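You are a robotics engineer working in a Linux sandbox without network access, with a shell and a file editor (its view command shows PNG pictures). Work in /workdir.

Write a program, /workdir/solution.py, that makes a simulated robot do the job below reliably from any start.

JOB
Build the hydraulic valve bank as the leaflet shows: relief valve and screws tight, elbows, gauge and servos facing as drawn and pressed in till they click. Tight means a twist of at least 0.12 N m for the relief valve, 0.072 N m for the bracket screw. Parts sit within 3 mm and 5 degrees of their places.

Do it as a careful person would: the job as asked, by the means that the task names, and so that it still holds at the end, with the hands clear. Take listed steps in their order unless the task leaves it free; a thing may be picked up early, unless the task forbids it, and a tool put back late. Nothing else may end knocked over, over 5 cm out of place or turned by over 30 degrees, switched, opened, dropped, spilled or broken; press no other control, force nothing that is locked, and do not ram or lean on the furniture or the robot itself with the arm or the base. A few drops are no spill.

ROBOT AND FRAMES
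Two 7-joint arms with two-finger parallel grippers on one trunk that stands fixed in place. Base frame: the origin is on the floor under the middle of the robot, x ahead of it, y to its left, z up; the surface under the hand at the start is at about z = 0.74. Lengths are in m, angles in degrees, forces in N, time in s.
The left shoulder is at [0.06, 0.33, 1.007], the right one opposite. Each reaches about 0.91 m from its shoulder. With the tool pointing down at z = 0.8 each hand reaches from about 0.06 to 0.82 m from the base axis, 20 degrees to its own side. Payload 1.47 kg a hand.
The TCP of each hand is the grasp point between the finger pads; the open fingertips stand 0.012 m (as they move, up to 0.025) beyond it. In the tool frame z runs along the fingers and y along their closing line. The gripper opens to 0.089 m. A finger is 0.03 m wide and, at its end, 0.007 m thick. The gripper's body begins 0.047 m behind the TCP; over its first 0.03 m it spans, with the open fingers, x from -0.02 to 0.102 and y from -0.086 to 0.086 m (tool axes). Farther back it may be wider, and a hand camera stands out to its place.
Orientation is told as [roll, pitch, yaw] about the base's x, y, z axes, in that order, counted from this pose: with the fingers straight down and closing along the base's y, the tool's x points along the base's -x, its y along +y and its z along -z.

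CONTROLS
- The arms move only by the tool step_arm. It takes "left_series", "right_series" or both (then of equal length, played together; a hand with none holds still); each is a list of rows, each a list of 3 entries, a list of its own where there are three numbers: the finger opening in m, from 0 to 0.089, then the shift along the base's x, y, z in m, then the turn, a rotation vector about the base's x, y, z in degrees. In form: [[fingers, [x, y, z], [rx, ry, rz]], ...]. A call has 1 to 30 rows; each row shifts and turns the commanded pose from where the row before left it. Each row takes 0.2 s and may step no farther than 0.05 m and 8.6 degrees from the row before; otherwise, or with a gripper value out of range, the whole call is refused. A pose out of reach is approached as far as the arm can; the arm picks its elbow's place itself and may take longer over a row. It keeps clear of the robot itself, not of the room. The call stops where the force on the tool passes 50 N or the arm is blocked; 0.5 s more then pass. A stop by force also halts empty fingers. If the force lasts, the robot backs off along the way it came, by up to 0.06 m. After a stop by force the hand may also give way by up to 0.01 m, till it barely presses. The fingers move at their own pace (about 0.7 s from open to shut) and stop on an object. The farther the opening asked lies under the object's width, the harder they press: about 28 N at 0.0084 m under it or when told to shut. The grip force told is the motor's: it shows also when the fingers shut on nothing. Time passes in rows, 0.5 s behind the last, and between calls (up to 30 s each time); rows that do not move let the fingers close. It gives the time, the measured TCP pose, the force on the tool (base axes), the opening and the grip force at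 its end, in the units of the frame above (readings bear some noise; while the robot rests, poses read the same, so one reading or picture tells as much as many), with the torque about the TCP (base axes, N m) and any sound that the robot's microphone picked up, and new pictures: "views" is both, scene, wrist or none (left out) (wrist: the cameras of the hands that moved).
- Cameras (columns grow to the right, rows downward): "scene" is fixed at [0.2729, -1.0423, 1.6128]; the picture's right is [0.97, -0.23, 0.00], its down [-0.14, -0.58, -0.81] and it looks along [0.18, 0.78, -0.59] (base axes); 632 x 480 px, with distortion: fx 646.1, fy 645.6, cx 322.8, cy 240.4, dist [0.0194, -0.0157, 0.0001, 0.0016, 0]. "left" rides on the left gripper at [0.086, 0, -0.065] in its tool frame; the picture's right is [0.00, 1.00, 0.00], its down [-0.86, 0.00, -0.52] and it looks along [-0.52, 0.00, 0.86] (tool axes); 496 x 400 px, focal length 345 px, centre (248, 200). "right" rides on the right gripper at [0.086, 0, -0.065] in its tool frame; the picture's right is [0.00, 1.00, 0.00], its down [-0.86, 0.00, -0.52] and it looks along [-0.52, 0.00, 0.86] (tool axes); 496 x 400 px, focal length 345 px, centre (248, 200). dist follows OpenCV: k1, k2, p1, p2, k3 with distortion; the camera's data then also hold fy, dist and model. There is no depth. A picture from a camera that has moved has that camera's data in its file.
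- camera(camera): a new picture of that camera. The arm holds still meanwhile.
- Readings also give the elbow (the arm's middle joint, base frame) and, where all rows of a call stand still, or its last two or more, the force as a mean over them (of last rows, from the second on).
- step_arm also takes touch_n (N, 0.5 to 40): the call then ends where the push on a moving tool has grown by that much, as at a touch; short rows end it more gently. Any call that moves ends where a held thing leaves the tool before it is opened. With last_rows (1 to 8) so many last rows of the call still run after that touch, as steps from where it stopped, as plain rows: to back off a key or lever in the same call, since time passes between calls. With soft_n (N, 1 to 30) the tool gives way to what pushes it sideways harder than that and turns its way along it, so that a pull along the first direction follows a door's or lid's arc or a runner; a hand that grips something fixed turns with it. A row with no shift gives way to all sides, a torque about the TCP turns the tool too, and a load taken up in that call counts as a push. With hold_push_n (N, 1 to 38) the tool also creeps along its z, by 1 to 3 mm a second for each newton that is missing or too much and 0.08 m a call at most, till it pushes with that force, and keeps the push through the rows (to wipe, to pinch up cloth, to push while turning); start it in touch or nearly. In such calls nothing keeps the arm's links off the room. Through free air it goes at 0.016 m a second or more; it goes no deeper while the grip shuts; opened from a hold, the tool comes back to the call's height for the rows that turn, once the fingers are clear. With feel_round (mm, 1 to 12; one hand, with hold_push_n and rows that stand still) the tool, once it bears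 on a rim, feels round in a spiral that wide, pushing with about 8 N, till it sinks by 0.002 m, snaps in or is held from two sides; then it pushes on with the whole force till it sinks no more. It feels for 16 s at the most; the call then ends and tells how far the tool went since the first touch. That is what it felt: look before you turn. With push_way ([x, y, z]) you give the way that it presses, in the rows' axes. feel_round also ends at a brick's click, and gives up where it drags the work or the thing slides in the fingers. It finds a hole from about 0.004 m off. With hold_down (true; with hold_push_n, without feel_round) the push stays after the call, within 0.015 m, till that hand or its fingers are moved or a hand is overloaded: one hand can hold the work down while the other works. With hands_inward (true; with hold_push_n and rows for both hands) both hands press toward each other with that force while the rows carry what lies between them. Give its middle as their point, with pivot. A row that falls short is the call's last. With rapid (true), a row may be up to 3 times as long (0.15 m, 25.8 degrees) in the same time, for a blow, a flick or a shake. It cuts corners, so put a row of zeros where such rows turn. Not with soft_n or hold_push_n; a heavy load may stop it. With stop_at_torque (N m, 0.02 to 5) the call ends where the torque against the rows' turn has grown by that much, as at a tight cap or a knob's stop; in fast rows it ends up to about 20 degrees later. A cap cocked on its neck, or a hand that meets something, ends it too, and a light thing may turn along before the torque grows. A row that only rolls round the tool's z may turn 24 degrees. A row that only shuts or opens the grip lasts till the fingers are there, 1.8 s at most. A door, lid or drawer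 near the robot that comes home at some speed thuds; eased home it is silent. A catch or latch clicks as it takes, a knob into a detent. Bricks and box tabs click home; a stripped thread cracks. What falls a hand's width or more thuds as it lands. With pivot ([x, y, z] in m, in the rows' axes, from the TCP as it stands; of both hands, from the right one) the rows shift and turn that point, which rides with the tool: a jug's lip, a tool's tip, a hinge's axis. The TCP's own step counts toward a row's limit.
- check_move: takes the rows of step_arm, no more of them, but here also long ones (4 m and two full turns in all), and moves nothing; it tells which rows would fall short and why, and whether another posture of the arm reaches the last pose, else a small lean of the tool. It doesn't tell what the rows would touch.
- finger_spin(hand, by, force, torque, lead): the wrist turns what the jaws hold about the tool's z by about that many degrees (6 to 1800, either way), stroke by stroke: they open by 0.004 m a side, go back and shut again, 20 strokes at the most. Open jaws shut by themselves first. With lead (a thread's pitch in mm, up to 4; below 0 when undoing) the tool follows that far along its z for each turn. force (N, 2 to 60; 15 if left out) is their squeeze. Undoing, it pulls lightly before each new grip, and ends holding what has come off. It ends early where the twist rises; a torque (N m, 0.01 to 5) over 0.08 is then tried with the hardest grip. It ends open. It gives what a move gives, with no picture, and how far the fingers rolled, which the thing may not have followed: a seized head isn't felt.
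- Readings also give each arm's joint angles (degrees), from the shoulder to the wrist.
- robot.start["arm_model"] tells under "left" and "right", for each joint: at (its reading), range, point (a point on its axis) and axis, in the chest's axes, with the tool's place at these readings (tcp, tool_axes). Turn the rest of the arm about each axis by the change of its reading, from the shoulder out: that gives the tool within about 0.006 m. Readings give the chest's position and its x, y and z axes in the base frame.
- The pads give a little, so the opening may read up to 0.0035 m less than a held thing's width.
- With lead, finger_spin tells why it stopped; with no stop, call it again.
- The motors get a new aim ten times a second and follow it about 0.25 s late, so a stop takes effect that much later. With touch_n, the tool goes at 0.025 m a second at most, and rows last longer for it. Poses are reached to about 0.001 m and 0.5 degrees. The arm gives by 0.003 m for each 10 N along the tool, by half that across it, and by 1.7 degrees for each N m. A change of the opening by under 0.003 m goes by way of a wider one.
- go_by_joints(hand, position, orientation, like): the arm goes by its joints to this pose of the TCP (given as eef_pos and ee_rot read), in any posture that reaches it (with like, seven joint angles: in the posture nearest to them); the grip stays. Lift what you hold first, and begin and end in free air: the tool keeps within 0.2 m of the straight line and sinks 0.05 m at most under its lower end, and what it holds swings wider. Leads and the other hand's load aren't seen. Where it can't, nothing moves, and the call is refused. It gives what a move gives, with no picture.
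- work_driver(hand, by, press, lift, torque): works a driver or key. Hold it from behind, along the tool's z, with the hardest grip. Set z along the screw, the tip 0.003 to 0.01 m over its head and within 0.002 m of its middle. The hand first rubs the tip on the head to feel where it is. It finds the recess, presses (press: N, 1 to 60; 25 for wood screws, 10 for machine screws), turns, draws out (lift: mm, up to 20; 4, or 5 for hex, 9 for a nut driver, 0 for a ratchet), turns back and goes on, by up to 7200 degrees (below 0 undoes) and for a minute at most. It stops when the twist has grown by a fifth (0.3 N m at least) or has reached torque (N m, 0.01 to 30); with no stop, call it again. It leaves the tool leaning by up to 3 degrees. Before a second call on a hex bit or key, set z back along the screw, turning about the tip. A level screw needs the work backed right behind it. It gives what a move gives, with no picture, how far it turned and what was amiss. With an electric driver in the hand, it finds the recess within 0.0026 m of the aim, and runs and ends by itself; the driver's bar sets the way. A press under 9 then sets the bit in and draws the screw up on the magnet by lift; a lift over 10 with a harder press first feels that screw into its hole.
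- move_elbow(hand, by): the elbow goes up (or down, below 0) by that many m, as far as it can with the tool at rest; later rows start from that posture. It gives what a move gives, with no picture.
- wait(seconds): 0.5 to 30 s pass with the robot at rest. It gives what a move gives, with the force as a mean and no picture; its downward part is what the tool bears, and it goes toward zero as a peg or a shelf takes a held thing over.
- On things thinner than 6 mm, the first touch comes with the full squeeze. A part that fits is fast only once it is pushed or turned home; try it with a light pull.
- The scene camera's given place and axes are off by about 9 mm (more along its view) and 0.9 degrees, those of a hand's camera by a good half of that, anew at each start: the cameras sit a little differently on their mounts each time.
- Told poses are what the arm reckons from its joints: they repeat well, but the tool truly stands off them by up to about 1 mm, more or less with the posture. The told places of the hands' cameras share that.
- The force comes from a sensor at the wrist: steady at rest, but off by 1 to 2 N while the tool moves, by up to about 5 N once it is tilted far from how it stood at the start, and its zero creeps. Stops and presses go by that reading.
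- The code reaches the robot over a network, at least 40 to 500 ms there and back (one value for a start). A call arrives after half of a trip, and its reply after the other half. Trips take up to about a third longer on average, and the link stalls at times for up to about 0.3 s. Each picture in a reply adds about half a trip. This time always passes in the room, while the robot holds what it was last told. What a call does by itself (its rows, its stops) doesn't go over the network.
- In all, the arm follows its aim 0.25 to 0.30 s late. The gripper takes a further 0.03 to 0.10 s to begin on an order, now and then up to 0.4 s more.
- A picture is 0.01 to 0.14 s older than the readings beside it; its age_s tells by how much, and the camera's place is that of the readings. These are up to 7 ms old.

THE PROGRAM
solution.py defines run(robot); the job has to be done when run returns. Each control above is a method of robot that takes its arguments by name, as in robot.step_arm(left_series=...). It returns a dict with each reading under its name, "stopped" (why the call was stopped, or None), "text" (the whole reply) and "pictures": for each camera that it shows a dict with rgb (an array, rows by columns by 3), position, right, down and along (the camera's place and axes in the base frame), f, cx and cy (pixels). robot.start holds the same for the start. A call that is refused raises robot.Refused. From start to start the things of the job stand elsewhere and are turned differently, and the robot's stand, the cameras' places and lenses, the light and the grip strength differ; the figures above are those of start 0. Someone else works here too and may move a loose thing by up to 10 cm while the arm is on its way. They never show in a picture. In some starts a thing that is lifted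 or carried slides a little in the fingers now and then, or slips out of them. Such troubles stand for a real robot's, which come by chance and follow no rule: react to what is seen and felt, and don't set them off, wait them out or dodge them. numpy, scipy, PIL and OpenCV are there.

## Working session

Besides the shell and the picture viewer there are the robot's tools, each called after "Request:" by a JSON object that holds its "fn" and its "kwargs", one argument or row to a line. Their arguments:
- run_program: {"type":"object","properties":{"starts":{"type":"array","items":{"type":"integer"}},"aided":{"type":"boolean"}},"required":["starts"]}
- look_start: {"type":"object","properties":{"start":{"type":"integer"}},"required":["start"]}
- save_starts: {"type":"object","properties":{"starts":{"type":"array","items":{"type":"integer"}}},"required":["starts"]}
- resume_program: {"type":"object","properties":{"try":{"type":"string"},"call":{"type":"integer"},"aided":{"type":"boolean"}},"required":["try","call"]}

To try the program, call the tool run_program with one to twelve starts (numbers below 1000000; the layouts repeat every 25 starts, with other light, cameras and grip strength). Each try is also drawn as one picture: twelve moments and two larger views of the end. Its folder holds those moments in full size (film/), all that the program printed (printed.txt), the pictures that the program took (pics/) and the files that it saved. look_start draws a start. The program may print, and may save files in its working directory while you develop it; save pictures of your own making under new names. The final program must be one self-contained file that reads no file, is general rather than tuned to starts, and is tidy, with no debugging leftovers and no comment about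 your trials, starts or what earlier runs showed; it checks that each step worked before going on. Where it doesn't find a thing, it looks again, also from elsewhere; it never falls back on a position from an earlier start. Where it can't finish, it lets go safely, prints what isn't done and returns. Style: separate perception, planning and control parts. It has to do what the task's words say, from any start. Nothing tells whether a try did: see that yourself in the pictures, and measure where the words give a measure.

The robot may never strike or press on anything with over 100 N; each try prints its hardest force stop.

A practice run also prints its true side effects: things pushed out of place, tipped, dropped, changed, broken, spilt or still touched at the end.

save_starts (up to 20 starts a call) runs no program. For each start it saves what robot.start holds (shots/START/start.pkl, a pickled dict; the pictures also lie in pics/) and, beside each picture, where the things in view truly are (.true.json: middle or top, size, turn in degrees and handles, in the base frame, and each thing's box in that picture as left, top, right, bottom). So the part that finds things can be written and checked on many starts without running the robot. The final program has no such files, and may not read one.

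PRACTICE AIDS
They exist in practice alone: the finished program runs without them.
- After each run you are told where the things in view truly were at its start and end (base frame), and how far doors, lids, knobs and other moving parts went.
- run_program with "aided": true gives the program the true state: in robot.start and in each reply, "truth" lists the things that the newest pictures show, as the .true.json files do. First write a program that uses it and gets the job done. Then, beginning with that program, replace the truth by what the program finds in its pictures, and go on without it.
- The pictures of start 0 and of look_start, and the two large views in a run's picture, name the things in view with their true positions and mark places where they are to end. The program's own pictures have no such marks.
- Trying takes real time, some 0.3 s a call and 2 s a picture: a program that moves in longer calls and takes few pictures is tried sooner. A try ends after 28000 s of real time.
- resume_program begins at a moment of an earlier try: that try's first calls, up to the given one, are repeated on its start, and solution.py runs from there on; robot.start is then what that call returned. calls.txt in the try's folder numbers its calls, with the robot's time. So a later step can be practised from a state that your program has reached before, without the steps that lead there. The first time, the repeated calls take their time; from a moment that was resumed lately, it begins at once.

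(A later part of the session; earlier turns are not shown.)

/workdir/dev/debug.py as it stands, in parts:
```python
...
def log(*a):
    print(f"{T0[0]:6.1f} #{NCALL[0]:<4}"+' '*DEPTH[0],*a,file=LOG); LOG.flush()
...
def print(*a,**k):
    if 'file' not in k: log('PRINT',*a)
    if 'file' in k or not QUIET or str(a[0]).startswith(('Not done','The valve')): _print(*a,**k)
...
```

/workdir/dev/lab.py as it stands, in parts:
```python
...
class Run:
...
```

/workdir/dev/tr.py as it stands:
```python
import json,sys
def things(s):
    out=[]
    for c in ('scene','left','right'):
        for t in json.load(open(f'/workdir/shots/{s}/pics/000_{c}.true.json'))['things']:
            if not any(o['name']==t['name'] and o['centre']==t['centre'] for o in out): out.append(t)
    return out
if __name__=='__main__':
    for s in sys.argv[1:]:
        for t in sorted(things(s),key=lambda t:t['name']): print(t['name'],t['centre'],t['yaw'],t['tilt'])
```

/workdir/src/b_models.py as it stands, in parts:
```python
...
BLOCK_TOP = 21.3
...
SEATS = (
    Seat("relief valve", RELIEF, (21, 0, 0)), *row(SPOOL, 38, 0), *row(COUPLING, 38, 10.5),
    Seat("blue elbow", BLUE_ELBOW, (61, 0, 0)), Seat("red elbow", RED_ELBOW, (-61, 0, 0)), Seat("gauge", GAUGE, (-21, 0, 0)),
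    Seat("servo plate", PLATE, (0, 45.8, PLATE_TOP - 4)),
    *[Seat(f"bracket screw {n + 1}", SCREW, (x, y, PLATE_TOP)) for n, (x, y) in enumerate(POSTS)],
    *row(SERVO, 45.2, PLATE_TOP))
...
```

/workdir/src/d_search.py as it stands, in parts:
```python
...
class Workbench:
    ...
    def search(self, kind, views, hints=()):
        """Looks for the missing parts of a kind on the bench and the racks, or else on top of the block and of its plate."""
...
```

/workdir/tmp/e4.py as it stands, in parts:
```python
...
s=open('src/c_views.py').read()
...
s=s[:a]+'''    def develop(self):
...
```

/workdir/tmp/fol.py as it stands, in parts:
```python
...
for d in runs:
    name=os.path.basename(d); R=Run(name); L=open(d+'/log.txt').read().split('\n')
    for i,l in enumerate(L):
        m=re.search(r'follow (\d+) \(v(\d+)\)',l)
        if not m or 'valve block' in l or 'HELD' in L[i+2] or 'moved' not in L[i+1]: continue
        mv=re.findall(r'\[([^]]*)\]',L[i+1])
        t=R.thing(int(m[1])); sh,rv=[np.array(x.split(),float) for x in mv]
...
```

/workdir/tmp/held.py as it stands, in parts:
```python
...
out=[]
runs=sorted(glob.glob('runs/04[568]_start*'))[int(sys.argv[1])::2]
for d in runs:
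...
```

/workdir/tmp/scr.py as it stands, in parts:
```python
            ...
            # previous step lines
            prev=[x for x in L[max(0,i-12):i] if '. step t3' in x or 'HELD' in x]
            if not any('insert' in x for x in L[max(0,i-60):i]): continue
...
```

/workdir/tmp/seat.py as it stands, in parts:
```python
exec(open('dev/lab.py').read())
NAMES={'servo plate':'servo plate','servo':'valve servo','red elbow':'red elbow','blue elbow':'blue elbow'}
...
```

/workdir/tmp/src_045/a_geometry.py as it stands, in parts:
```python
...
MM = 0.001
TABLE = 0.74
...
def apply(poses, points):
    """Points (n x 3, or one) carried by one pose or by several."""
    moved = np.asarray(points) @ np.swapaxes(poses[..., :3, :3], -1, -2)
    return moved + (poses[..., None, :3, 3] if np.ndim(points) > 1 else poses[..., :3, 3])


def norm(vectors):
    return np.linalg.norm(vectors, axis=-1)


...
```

```bash
cd /workdir && cat > tmp/ins.py <<'EOF'
exec(open('dev/lab.py').read())
import re, collections
rows=collections.defaultdict(list)
for d in sorted(glob.glob('runs/04[568]_start*')):
    name=os.path.basename(d); L=open(d+'/log.txt').read().split('\n'); R=Run(name)
    for i,l in enumerate(L):
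        m=re.search(r' insert (.*) (-?\d+) ([0-9.]+)$',l.strip())
        if not m: continue
        seat=[s for s in SEATS if s.name==m[1]][0]; rise=float(m[3])*1000
        j=i+1
        while j<len(L) and not re.search(r' check |PRINT',L[j]): j+=1
        if j>=len(L) or 'PRINT' in L[j]: continue
        seg=L[i:j]; hs=[k for k,x in enumerate(seg) if 'HELD' in x]
        if not hs: continue
        k=hs[-1]; f=re.search(r'follow (\d+) \(v(\d+)\)',seg[k-2]); mv=np.array(re.findall(r'\[([^]]*)\]',seg[k-1])[0].split(),float)
        z=R.fits[int(f[1])]['pose'][2,3]*1000-(0 if 'SLID' in seg[k] else mv[2]); tz=R.raw[int(f[2])]['tool'][2,3]*1000
        bz=R.fits[int(f[1])+1]['pose']; sz=apply(bz,np.multiply(seat.place,MM))[2]*1000
        st=[x for x in seg if '. step t3' in x]; zend=float(re.findall(r'\[([^]]*)\]',st[-1])[0].split()[2])
        e=np.array(re.findall(r'e\[([^]]*)\]',seg[k])[0].split(),float) if 'e[' in seg[k] else np.full(3,99.)
        h=z+zend-tz-sz; true=z+zend-tz-e[2]-(TABLE*1000+BLOCK_TOP+seat.place[2]) if norm(e)<8 else np.nan
        rows[seat.kind.name.replace('blue ','').replace('red ','')].append((round(rise,1),'TOUCH' in st[-1],round(h,1),round(true,1),len(st),name[2:].replace('start','')))
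for k,r in rows.items():
    print('==',k,len(r),'no touch',sum(not x[1] for x in r),'probes',np.percentile([x[4] for x in r],[50,80,90,100]))
    print('   notouch true-believed',np.nanpercentile([x[3]-x[2] for x in r if not x[1]] or [0],[0,10,50,90,100]),'true',np.nanpercentile([x[3] for x in r if not x[1]] or [0],[0,10,50,90,100]))
    print('   touch',' '.join(f"{x[2]}/{x[3]}" for x in sorted(r,key=lambda x:x[2]) if x[1]))
EOF
python tmp/ins.py 2>/dev/null
```

```text
(no output)
```

```bash
cd /workdir; wc -l src/*.py; ls dev tmp | head -80; cat dev/build.py
```

```text
    85 src/a_geometry.py
   219 src/b_models.py
   344 src/c_views.py
   391 src/d_search.py
   549 src/e_planning.py
   597 src/f_control.py
  2185 total
dev:
ba.py
base.py
build.py
debug.py
dims.py
dims2.py
edit.py
elb.py
exp_pop.py
exp_screw.py
fcal.py
findtest.py
ft.sh
heldstat.py
hmap.py
lab.py
labels.py
lg.sh
lg2.sh
meas.py
nohold.py
palfit.py
plantest.py
reg_lean.py
resume.py
show.py
strokes.sh
sum.sh
toppled.py
tr.py
util.py

tmp:
a.png
area0.png
area11.png
area12.png
area13.png
area14.png
area15.png
area16.png
area17.png
area19.png
area20.png
area23.png
area24.png
area4.png
area8.png
b.png
c1.py
c2.py
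c3.py
c4.py
c5.py
e.py
e1.py
e2.py
e3.py
e4.py
e5.py
e6.py
e7.py
ed.py
f0.png
f15.png
fcal.pkl
fol.py
fol0.pkl
fol1.pkl
fol2.py
found0.pkl
found11.pkl
found12.pkl
found13.pkl
found14.pkl
found15.pkl
found16.pkl
found17.pkl
found19.pkl
import glob,sys,re
src='\n'.join(open(f).read().rstrip('\n')+'\n' if i==0 else open(f).read().rstrip('\n')+'\n' for i,f in enumerate(sorted(glob.glob('/workdir/src/[a-z]_*.py'))))
src=re.sub(r'\n+(# =+\n# \w)',r'\n\n\n\1',src)
if sys.argv[1:]==['final']: src=''.join(l for l in src.splitlines(True) if '#DBG' not in l)
else: src+=open('/workdir/dev/debug.py').read()+'\n'+'\n'.join(open(a).read() if a.endswith('.py') else a for a in sys.argv[1:])+'\n'
compile(src,'solution.py','exec'); open('/workdir/solution.py','w').write(src); print(len(src.splitlines()),'lines')
```

```bash
cd /workdir; cat src/f_control.py
```

```text
# ======================================================================================
# Control
# ======================================================================================

LOOKING_WIDTH = 60 * MM
RETREAT = 45 * MM
MOST_STEPS = 40
PROBES = [0 * X, *turn(Z, np.arange(0, 720, 120) + [0, 0, 0, 60, 60, 60]) @ X * 1.4 * MM, *turn(Z, np.arange(0, 1080, 108)) @ X * 2.6 * MM]


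class NoWay(Mishap):
    """The robot does not go the way that was planned."""


class Slip(Mishap):
    """The held part has left the fingers."""


class Askew(Mishap):
    """The part in a seat has to be taken out and fitted anew."""


class Arm:
    """One arm with its gripper and its camera."""

    def __init__(self, robot, side):
        self.robot, self.side = robot, side
        self.chain, self.camera = Chain(robot.start, side), Camera()
        self.held = None  # the part between the fingers, with its pose in the tool's frame
        self.hold = None
        self.clicked = False  # the last thing heard was a part going home
        self.note(robot.start)
        self.opening = min(self.gap, 0.089)

    @property
    def stance(self):
        return Stance(self.side, self.tool, self.joints)

    def note(self, reply, may_stop=False):
        """Takes in a reply's readings, and tells whether the call was stopped."""
        rotation = Rotation.from_euler("xyz", reply[f"{self.side}_ee_rot"], degrees=True).as_matrix()
        self.tool = pose(rotation @ TOOL_DOWN, reply[f"{self.side}_eef_pos"])
        self.joints, self.gap = np.array(reply[f"{self.side}_joint angles"]), reply[f"{self.side}_finger_gap"]
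        self.push, self.stopped = reply[f"{self.side}_force"][2], reply.get("stopped") or ""
        self.listen(reply)
        if self.held and self.gap < 2 * MM:
            self.held = None
            raise Slip("the part has slipped out of the fingers")
        if self.stopped and not may_stop:
            raise Mishap(self.stopped)
        return bool(self.stopped)

    def listen(self, reply):
        for sound in re.findall(r"\b(snap|click|pop)\b", reply.get("text", "").partition("heard")[2]):
            self.clicked = sound != "pop"

    def steps(self, shift, twist, count, **options):
        """Shifts and turns the tool in equal rows, and tells whether it was stopped on the way."""
        row = [float(self.opening), np.divide(shift, count).tolist(), np.divide(twist, count).tolist()]
        return any(self.note(self.robot.step_arm(**{f"{self.side}_series": [row] * min(30, left)}, **options), bool(options))
                   for left in range(count, 0, -30))

    def move(self, goal, stride=0.025, **options):
        """Goes straight to a pose."""
        shift, twist = goal[:3, 3] - self.tool[:3, 3], np.degrees(rotvec(goal[:3, :3] @ self.tool[:3, :3].T))
        return self.steps(shift, twist, int(max(norm(shift) / stride, norm(twist) / 6)) + 1, **options)

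    def rise(self, height, stride=0.015, **options):
        return self.move(shifted(self.tool, height * Z), stride, **options)

    def swing(self, joints, splits=4):
        """Goes by the joints to a posture; in shorter legs, where the robot finds no way at once."""
        tool = self.chain.forward(joints[None])[0][0]
        angles = Rotation.from_matrix(tool[:3, :3] @ TOOL_DOWN).as_euler("xyz", degrees=True)
        try:
            self.note(self.robot.go_by_joints(hand=self.side, position=tool[:3, 3].tolist(), orientation=angles.tolist(),
                                              like=joints.tolist()))
        except self.robot.Refused:
            if not splits:
                raise NoWay("there is no free way for the arm") from None
            self.swing((self.joints + joints) / 2, splits - 1)
            self.swing(joints, splits - 1)

    def set_fingers(self, opening):
        if abs(opening - self.opening) > MM:
            self.opening = opening
            self.steps((0, 0, 0), (0, 0, 0), 1)

    def picture(self):
        reply = self.robot.camera(camera=self.side)
        self.listen(reply)
        return View(self.camera, reply["pictures"][self.side], self.tool, self.gap)

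    def look(self):
        """A view without the held part, whose pose in the fingers is checked first."""
        view = self.picture().develop()
        if not self.held:
            return view
        before, self.held.pose = self.held.pose, find_held(self.held, view)
        if norm(rotvec(self.held.pose[:3, :3] @ before[:3, :3].T)) > np.radians(6):
            raise Mishap("the part has tipped in the fingers")
        return view.behind(self.held.kind.shape, self.tool @ self.held.pose)

    def calibrate(self):
        views = []
        for opening in (0.02, 0.05, 0.089):
            self.set_fingers(opening)
            views.append(self.picture())
        self.camera.calibrate(views)

    def come_down(self, goal):
        """Lowers the open hand to a pose from over it."""
        if self.move(shifted(goal, 16 * MM * Z), 5 * MM, touch_n=6) or (
                self.move(goal, 2 * MM, touch_n=4) and self.tool[2, 3] > goal[2, 3] + 2 * MM):
            raise Mishap("the fingers met something on their way down")
        if not self.stopped and norm(goal[:3, 3] - self.tool[:3, 3]) > 0.6 * MM:
            self.move(goal, touch_n=4)

    def grip(self, width, rough=False):
        self.set_fingers(0)
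        if self.gap < 2 * MM or not (rough or -4 * MM < self.gap - width < 2 * MM):
            self.set_fingers(width + PLAY)
            raise Mishap("the fingers did not shut squarely on the part")

    def take(self, part, hold):
        """Comes down on a part and shuts the fingers on it. Returns it with its pose in the tool's frame."""
        goal = part.pose @ hold.tool
        self.come_down(goal)
        short = apply(inverse(self.tool), goal[:3, 3]) * [1, 0, 1]
        self.grip(hold.width, hold.rough)
        return Thing(part.kind, shifted(inverse(hold.tool), short))

    def wrest(self, angle):
        """Turns the gripped part about the vertical, bearing down so that what it stands in stays put."""
        if angle:
            self.touch_down(6)
            self.steps((0, 0, 0), angle * Z, 8, pivot=(self.tool[:3, :3] @ self.held.middle).tolist())

    def let_go(self, width):
        self.held = None
        self.set_fingers(width + PLAY)
        self.rise(RETREAT)

    def roll(self, angle, step=20, **options):
        """Turns the hand about its own axis, counter-clockwise as seen from above."""
        return self.steps((0, 0, 0), -angle * self.tool[:3, 2], int(abs(angle) / step) + 1, **options)

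    def touch_down(self, force):
        self.rise(-18 * MM, MM, touch_n=force)

    def pull(self, height):
        """Lifts the gripped part a little, and tells whether its seat holds it fast."""
        before = self.push
        self.rise(height)
        return self.push < min(before, 0) - 1.8

    def unseat(self):
        """Draws the gripped part a little way out of its seat."""
        for _ in range(6):
            if not (self.pull(3.5 * MM) or self.clicked):
                return
            self.touch_down(6)
        raise Mishap("the part does not come loose")

    def press_in(self):
        """Presses a part home. If no click is heard, a light pull tells whether it is fast."""
        self.touch_down(14)
        if not self.clicked:
            self.clicked = self.pull(1.5 * MM)
            self.touch_down(20)


class Screwing:
    """The strokes by which a hand, open round a part's head, runs it down its thread and tightens it."""

    FREE_TURN = 1000  # degrees that the relief valve goes before it nears its seat

    def __init__(self, arm, width, angle):
        self.arm, self.width, self.angle, self.short = arm, width, angle, max(angle / 2, -44)
        self.start, self.first_roll = arm.tool, arm.joints[6]

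    def go_back(self):
        self.arm.set_fingers(self.width + PLAY)
        self.arm.rise(self.start[2, 3] - self.arm.tool[2, 3])
        self.arm.roll(np.copysign(self.arm.joints[6] - self.first_roll, -self.angle))
        self.arm.move(self.start)

    def spin(self, angle):
        """Long, quick strokes, till the part has gone so far or holds back."""
        arm = self.arm
        for done in np.arange(0, angle, -self.angle):
            arm.set_fingers(0)
            free = arm.gap > self.width / 2 and not arm.roll(max(self.angle, done - angle), stop_at_torque=0.08) and arm.gap > self.width / 2
            self.go_back()
            if not free:
                break

    def run_down(self):
        self.spin(self.FREE_TURN)

    def meets(self, twist):
        """Turns the gripped part slowly, and tells whether it met a twist."""
        arm = self.arm
        return arm.roll(self.short, 3, stop_at_torque=twist) and "torque grew" in arm.stopped and arm.gap > self.width / 2

    def resists(self, twist):
        """One tightening stroke. Bearing down keeps the block from turning."""
        self.arm.grip(self.width)
        self.arm.rise(-2.5 * MM)
        met = self.meets(twist)
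        self.go_back()
        return met

    def tighten(self, most, least):
        """Tells whether the part has come tight. Weak fingers never feel the full twist, so less is asked with each stroke."""
        self.run_down()
        return any(self.resists(most / 2) and any(map(self.resists, np.linspace(most, least, 7))) for _ in range(8))


class LowScrewing(Screwing):
    """Strokes for a bracket screw. The fingertips only hold its head firmly where they touch the plate."""

    HEAD, LEAD, THREAD = 4 * MM, 0.8 * MM, 5 * MM

    def __init__(self, arm, width, angle):
        arm.touch_down(3)
        self.plate = arm.tool[2, 3] - finger_reach(arm.gap)
        arm.rise(1.5 * MM)
        super().__init__(arm, width, angle)

    def head_height(self):
        """How far the head stands over the plate, as the shut fingertips feel it."""
        arm = self.arm
        arm.rise(15 * MM)
        arm.set_fingers(0)
        arm.touch_down(3)
        height = arm.tool[2, 3] - finger_reach(0) - self.plate - self.HEAD
        arm.rise(2 * MM)
        if height > self.THREAD + 2 * MM:
            raise Askew("the screw has not found its hole")
        self.go_back()
        return height

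    def run_down(self):
        for _ in range(6):
            height = self.head_height()
            if height < MM:
                for _ in np.arange(-110, height / self.LEAD * 360, -2 * self.short):
                    self.resists(0.04)
                return
            self.spin(height / self.LEAD * 360 + 270)
        raise Mishap("the screw does not go down")

    def resists(self, twist):
        """One tightening stroke. The pads slip on so small a head before it comes to harm, and draw it tighter as they do."""
        self.arm.touch_down(3)
        self.arm.grip(self.width)
        met = self.meets(twist)
        self.arm.roll(self.short, 3)
        self.go_back()
        return met


class Job:
    """Fills the seats one by one. One arm works at a time; the other waits at its side of the bench."""

    def __init__(self, robot):
        self.robot = robot
        self.arms = {side: Arm(robot, side) for side in ("left", "right")}
        self.arm = self.arms["right"]
        self.bench = Workbench()
        self.surveys = self.setbacks = 0
        self.placed = None     # the part that stands in the seat in hand
        self.fast = False      # it has clicked or come tight
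        self.lost_at = None    # where a part was when it went missing

    def planner(self, moved=None):
        return Planner(self.bench, {side: arm.chain for side, arm in self.arms.items()}, moved, self.setbacks)

    # Getting about

    def travel(self, goal, width):
        """Takes an arm to a stance over whatever is in the way. It arrives with its fingers open for a width."""
        if goal.side != self.arm.side:
            self.park()
            self.arm = self.arms[goal.side]
        arm, planner = self.arm, self.planner()
        load = apply(arm.held.pose, arm.held.kind.shape.corners) if arm.held else np.zeros((1, 3))
        for lowest in (0, 0.16, 0.27):
            with contextlib.suppress(NoWay):
                via, postures = planner.route(arm.stance, goal, width, load, lowest)
                if norm(via[:3, 3] - arm.tool[:3, 3]) > 2 * MM:
                    arm.move(via)
                arm.set_fingers(0 if arm.held else width + PLAY)
                for joints in postures:
                    arm.swing(joints)
                if norm(goal.tool[:3, 3] - arm.tool[:3, 3]) > 8 * MM:
                    arm.move(goal.tool)
                return
        raise Mishap("there is no free way for the arm")

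    def park(self):
        self.travel(self.planner().stance(self.arm.side, survey_poses(self.arm.chain)[-1]), LOOKING_WIDTH)

    # Looking

    def survey(self):
        """Looks the whole bench over with both cameras."""
        views, planner = [], self.planner()
        for side in sorted(self.arms, key=lambda name: name != self.arm.side):
            own = []
            for tool in survey_poses(self.arms[side].chain, self.surveys):
                with contextlib.suppress(Mishap):
                    self.travel(planner.stance(side, tool), 0.089 - PLAY)
                    if not (own or self.surveys):
                        self.arm.calibrate()
                    own.append(self.arm.picture())
            if not self.surveys:
                self.arm.camera.learn_bench(own)
            views += [view.develop() for view in own]
        self.surveys += 1
        self.bench.survey(views)

    def inspect(self, point, distance=0.15, earlier=()):
        """Two views of a place from different sides, counting an earlier one."""
        views = list(earlier)
        while len(views) < 2:
            arms = [self.arm] + [arm for arm in self.arms.values() if arm is not self.arm and not (views or self.arm.held)]
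            self.travel(self.planner().viewpoint(point, distance, {arm.side: arm.joints for arm in arms}, views), LOOKING_WIDTH)
            views.append(self.arm.look())
        return views

    def examine(self, part):
        """Finds out from close by how a part lies."""
        views = self.inspect(part.middle, 0.13 + part.kind.shape.radius)
        for found in self.search_anew(part, views):
            found.sure, found.failures = norm(found.middle - part.middle) < 0.04, part.failures

    def search_anew(self, part, views):
        self.bench.loose.remove(part)
        found = self.bench.search(part.kind, views, [part.pose])
        self.lost_at = None if found else part.middle
        return found

    def look_for(self, kind):
        """Looks for a missing part round where it was last seen, or else all over the bench."""
        if self.lost_at is None:
            self.survey()
        else:
            point, self.lost_at = np.r_[self.lost_at[:2], TABLE], None
            self.bench.search(kind, self.inspect(point, 0.3))

    def follow_block(self, views):
        if not self.bench.follow_block(views):
            raise Mishap("the block is not where it was")

    def look_for_block(self):
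        """Finds the block after it has moved. The part that stands in its seat has gone along."""
        before = self.bench.block.pose
        self.bench.block.failures += 1
        self.arm.rise(max(0, TABLE + 0.16 - self.arm.tool[2, 3]))
        if not self.bench.find_block(self.inspect(self.bench.block.middle, 0.24 + 0.04 * (self.bench.block.failures % 4))):
            raise Mishap("the block is not to be seen")
        if self.placed:
            self.placed.pose = self.bench.block.pose @ inverse(before) @ self.placed.pose

    # Handling

    def fetch(self, part, seat):
        """Picks a part up. One that is hard to get at is first drawn or lifted into the open."""
        planner = self.planner(part)
        part.failures, part.sure = part.failures + 1, False
        grasp, otherwise = planner.grasp(part, seat, self.arm.side), part.failures % 3 == 0
        dragging = bool(grasp) == otherwise and planner.dragging(part)
        if dragging:
            self.drag(part, *dragging)
            return
        grasp = grasp or planner.grasp(part, seat, self.arm.side, rough=True)
        if not grasp:
            if part.failures > 2:
                self.bench.loose.remove(part)
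            raise Mishap(f"there is no way to take hold of the {part.kind.name}")
        self.pick(part, *grasp)

    def drag(self, part, stance, shift):
        self.travel(self.planner(part).hover(stance, 0, ((0, 35), (0, 20))), 0)
        self.arm.set_fingers(0)
        if self.arm.move(shifted(stance.tool, -4 * MM * Z), 2 * MM, touch_n=3):
            self.arm.steps(shift, (0, 0, 0), 12, hold_push_n=3, push_way=[0, 0, -1])
            part.pose = shifted(part.pose, shift)
        self.arm.rise(RETREAT)

    def pick(self, part, stance, hold):
        planner = self.planner(part)
        self.travel(planner.hover(stance, hold.width, ((45, 30), (25, 35), (0, 45), (0, 30))), hold.width)
        arm, views = self.arm, [self.arm.look()]
        found = follow(part, self.bench.before_block(views), FLAT)
        if found.merit < LEAST_MERIT:
            raise Mishap(f"the {part.kind.name} is not where it was")
        part.pose = found.pose
        try:
            arm.held, arm.hold = arm.take(part, hold), hold
            self.bench.loose.remove(part)
            arm.wrest(planner.squaring(part))
        finally:
            arm.rise(RETREAT, 0.01)
        arm.look()

    def deliver(self, seat):
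        """Takes the held part to its seat or, if it can't get there in this hold, to a better place on the bench."""
        arm = self.arm
        hold = replace(arm.hold, tool=inverse(arm.held.pose))
        seating = arm.held.failures < 2 and self.planner().seating(arm.side, seat, hold)
        if seating:
            self.insert(seat, *seating)
        else:
            self.lay_down(seat)

    def lay_down(self, seat):
        arm, planner = self.arm, self.planner()
        part = Thing(arm.held.kind, arm.tool @ arm.held.pose)
        part.pose = planner.laying(arm.side, part, seat, replace(arm.hold, tool=inverse(arm.held.pose)))
        goal = part.pose @ inverse(arm.held.pose)
        self.travel(planner.hover(planner.stance(arm.side, goal), arm.hold.width, ((0, 35), (0, 20))), arm.hold.width)
        if not arm.move(shifted(goal, 6 * MM * Z), 5 * MM, touch_n=4):
            arm.move(shifted(goal, -3 * MM * Z), 1.5 * MM, touch_n=2.5)
        self.bench.loose.append(part)
        arm.let_go(arm.hold.width)

    def insert(self, seat, angle, rise):
        """Lowers the held part into its seat by sight and by feel, and lets it go at the height `rise` or where it stops."""
        arm, fitting, planner = self.arm, FITTINGS[seat.kind], self.planner()

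        def aim(height):
            return shifted(self.bench.seat_pose(seat) @ pose(turn(Z, angle)), height * Z) @ inverse(arm.held.pose)

        def height():
            return (arm.tool - aim(0))[2, 3]

        def enters(shift):
            arm.move(shifted(aim(max(height(), fitting.depth * MM) + 2 * MM * shift.any()), shift), touch_n=4)
            for _ in range(2):
                arm.rise(rise - MM - height(), 1.5 * MM, touch_n=3)
                if height() < (fitting.depth * MM + (rise if fitting.twists else fitting.let_go[1] * MM)) / 2:
                    return True
            return False

        offsets = [(0, fitting.depth + above - rise / MM) for above in (35, 25, 15)]
        self.travel(planner.hover(planner.stance(arm.side, aim(rise)), arm.hold.width, offsets), arm.hold.width)
        arm.clicked = False
        try:
            for above in (10, 4, 2):
                self.follow_block([arm.look()])
                arm.move(aim((fitting.depth + above) * MM), 4 * MM, touch_n=4)
            if not any(enters(shift) for shift in PROBES if height() < (fitting.depth + 4) * MM):
                arm.held.failures += 1
                raise Mishap(f"the {seat.name} did not go in")
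        except Mishap:
            arm.rise(25 * MM)
            raise
        self.placed = Thing(seat.kind, arm.tool @ arm.held.pose)
        self.bench.loose.append(self.placed)
        arm.let_go(arm.hold.width)
        self.fast = fitting.clicks and arm.clicked

    def find_placed(self, seat, views):
        """Finds the part in its seat anew. Returns how far it has to be turned, or None if it isn't seen there."""
        self.follow_block([view.behind(seat.kind.shape, self.placed.pose) for view in views])
        found = faced(find_seated(seat.kind, self.bench.seat_pose(seat), self.bench.before_block(views)), views)
        if not found or found.merit < 0.9 * LEAST_MERIT:
            return None
        self.placed.pose = pose(pointed(found.pose[:3, :3]), found.pose[:3, 3])
        return wrap(heading(self.bench.block.pose[:3, 0]) - heading(found.pose[:3, 0]))

    def height(self, seat):
        return (self.placed.pose - self.bench.seat_pose(seat))[2, 3]

    def check(self, seat):
        """Looks at the part in its seat, and works on it if it isn't finished."""
        fitting, views = FITTINGS[seat.kind], [self.arm.look()]
        steep = angle_between(views[0].eye - self.placed.middle, Z) < 55 and views[0].sees(self.placed.middle)
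        angle = self.find_placed(seat, views) if steep else None
        if angle is None:
            views = self.inspect(self.placed.middle, earlier=views if steep else ())
            angle = self.find_placed(seat, views)
        if angle is None:
            self.search_anew(self.placed, views)
            self.placed = None
            raise Mishap(f"the {seat.name} is not in its seat")
        height = self.height(seat) / MM
        home = (self.fast and height < 3.5) or (height < 2 and not fitting.last_grip)
        if home and not (fitting.clicks and abs(angle) > (3.5 if fitting.swivels else 90)):
            self.bench.loose.remove(self.placed)
            self.bench.fit(seat)
            self.placed = None
        elif fitting.last_grip and height < fitting.depth and (fitting.swivels or abs(angle) < 90):
            self.fast = home
            self.fasten(seat, -200 if fitting.twists else angle * fitting.swivels)
        else:
            raise Askew(f"the {seat.name} sits askew")

    def fasten(self, seat, angle):
        """Takes the part in its seat from straight above, to turn it by an angle and press it in, or to screw it tight."""
        fitting, planner = FITTINGS[seat.kind], self.planner(self.placed)

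        def target():
            return Thing(seat.kind, shifted(self.placed.pose, -self.height(seat) * Z * fitting.swivels))

        grip = planner.last_grip(target(), angle, self.arm.side)
        if not grip:
            raise Askew(f"the {seat.name} can't be reached from above")
        stance, hold, room = grip
        self.travel(planner.hover(stance, hold.width, ((0, 45), (0, 35), (0, 25))), hold.width)
        arm, needed = self.arm, self.find_placed(seat, [self.arm.look()])
        if needed is None or (abs(wrap(needed - angle)) > 30 and not seat.kind.round):
            raise Mishap(f"the {seat.name} can't be made out")
        if seat.kind.round:
            hold.tool = pose(self.placed.pose[:3, :3].T @ stance.tool[:3, :3], hold.tool[:3, 3])
        arm.clicked, self.fast, tight = self.fast, False, False
        try:
            arm.come_down(target().pose @ hold.tool)
            if fitting.twists:
                tight = (LowScrewing if seat.kind is SCREW else Screwing)(arm, hold.width, room).tighten(*fitting.twists)
            elif fitting.swivels or not arm.clicked:
                arm.grip(hold.width)
                if fitting.swivels and abs(needed) > 1.5:
                    if seat.kind is not GAUGE:  # only the gauge turns while it is home
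                        arm.unseat()
                    arm.roll(room + wrap(needed - angle), 6)
                if room == angle:
                    arm.press_in()
        finally:
            arm.let_go(hold.width)
            self.fast = tight if fitting.twists else arm.clicked

    # The job

    def step(self, seat):
        """Does the next thing that a seat needs, by what is known now."""
        parts = parts_for(seat, self.bench)
        if not self.bench.block.sure:
            self.look_for_block()
        elif self.arm.held:
            self.deliver(seat)
        elif self.placed:
            self.check(seat)
        elif self.lost_at is not None or not parts:
            self.look_for(seat.kind)
        elif not parts[0].sure:
            self.examine(parts[0])
        else:
            self.fetch(parts[0], seat)

    def fill(self, seat):
        """Works on a seat till it is finished, and tells whether it is."""
        self.setbacks = 0
        for _ in range(MOST_STEPS):
            try:
                self.step(seat)
            except Mishap as mishap:
                print(f"{seat.name}: {mishap}")
                self.setbacks += 1
                if isinstance(mishap, Slip):
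                    self.lost_at = self.arm.tool[:3, 3]
                elif isinstance(mishap, Askew):
                    self.placed.sure, self.placed = seat.kind is not SCREW, None
            if seat in self.bench.fitted:
                return True
        return False

    def build(self):
        for self.arm in self.arms.values():
            self.park()
        while not self.bench.block and self.surveys < 3:
            self.survey()
        while self.bench.block and len(self.bench.fitted) < len(SEATS) and self.fill(next_seat(self.bench)):
            pass

    def leave(self):
        """Puts down what is held, takes the hand away and tells what is left undone."""
        for self.setbacks in range(4):
            with contextlib.suppress(Mishap):
                if self.arm.held:
                    self.lay_down(next_seat(self.bench))
                self.park()
                break
        undone = [seat.name for seat in SEATS if seat not in self.bench.fitted]
        print("Not done: " + ", ".join(undone) if undone else "The valve bank is built.")


def run(robot):
    job = Job(robot)
    try:
        job.build()
    finally:
        job.leave()
```

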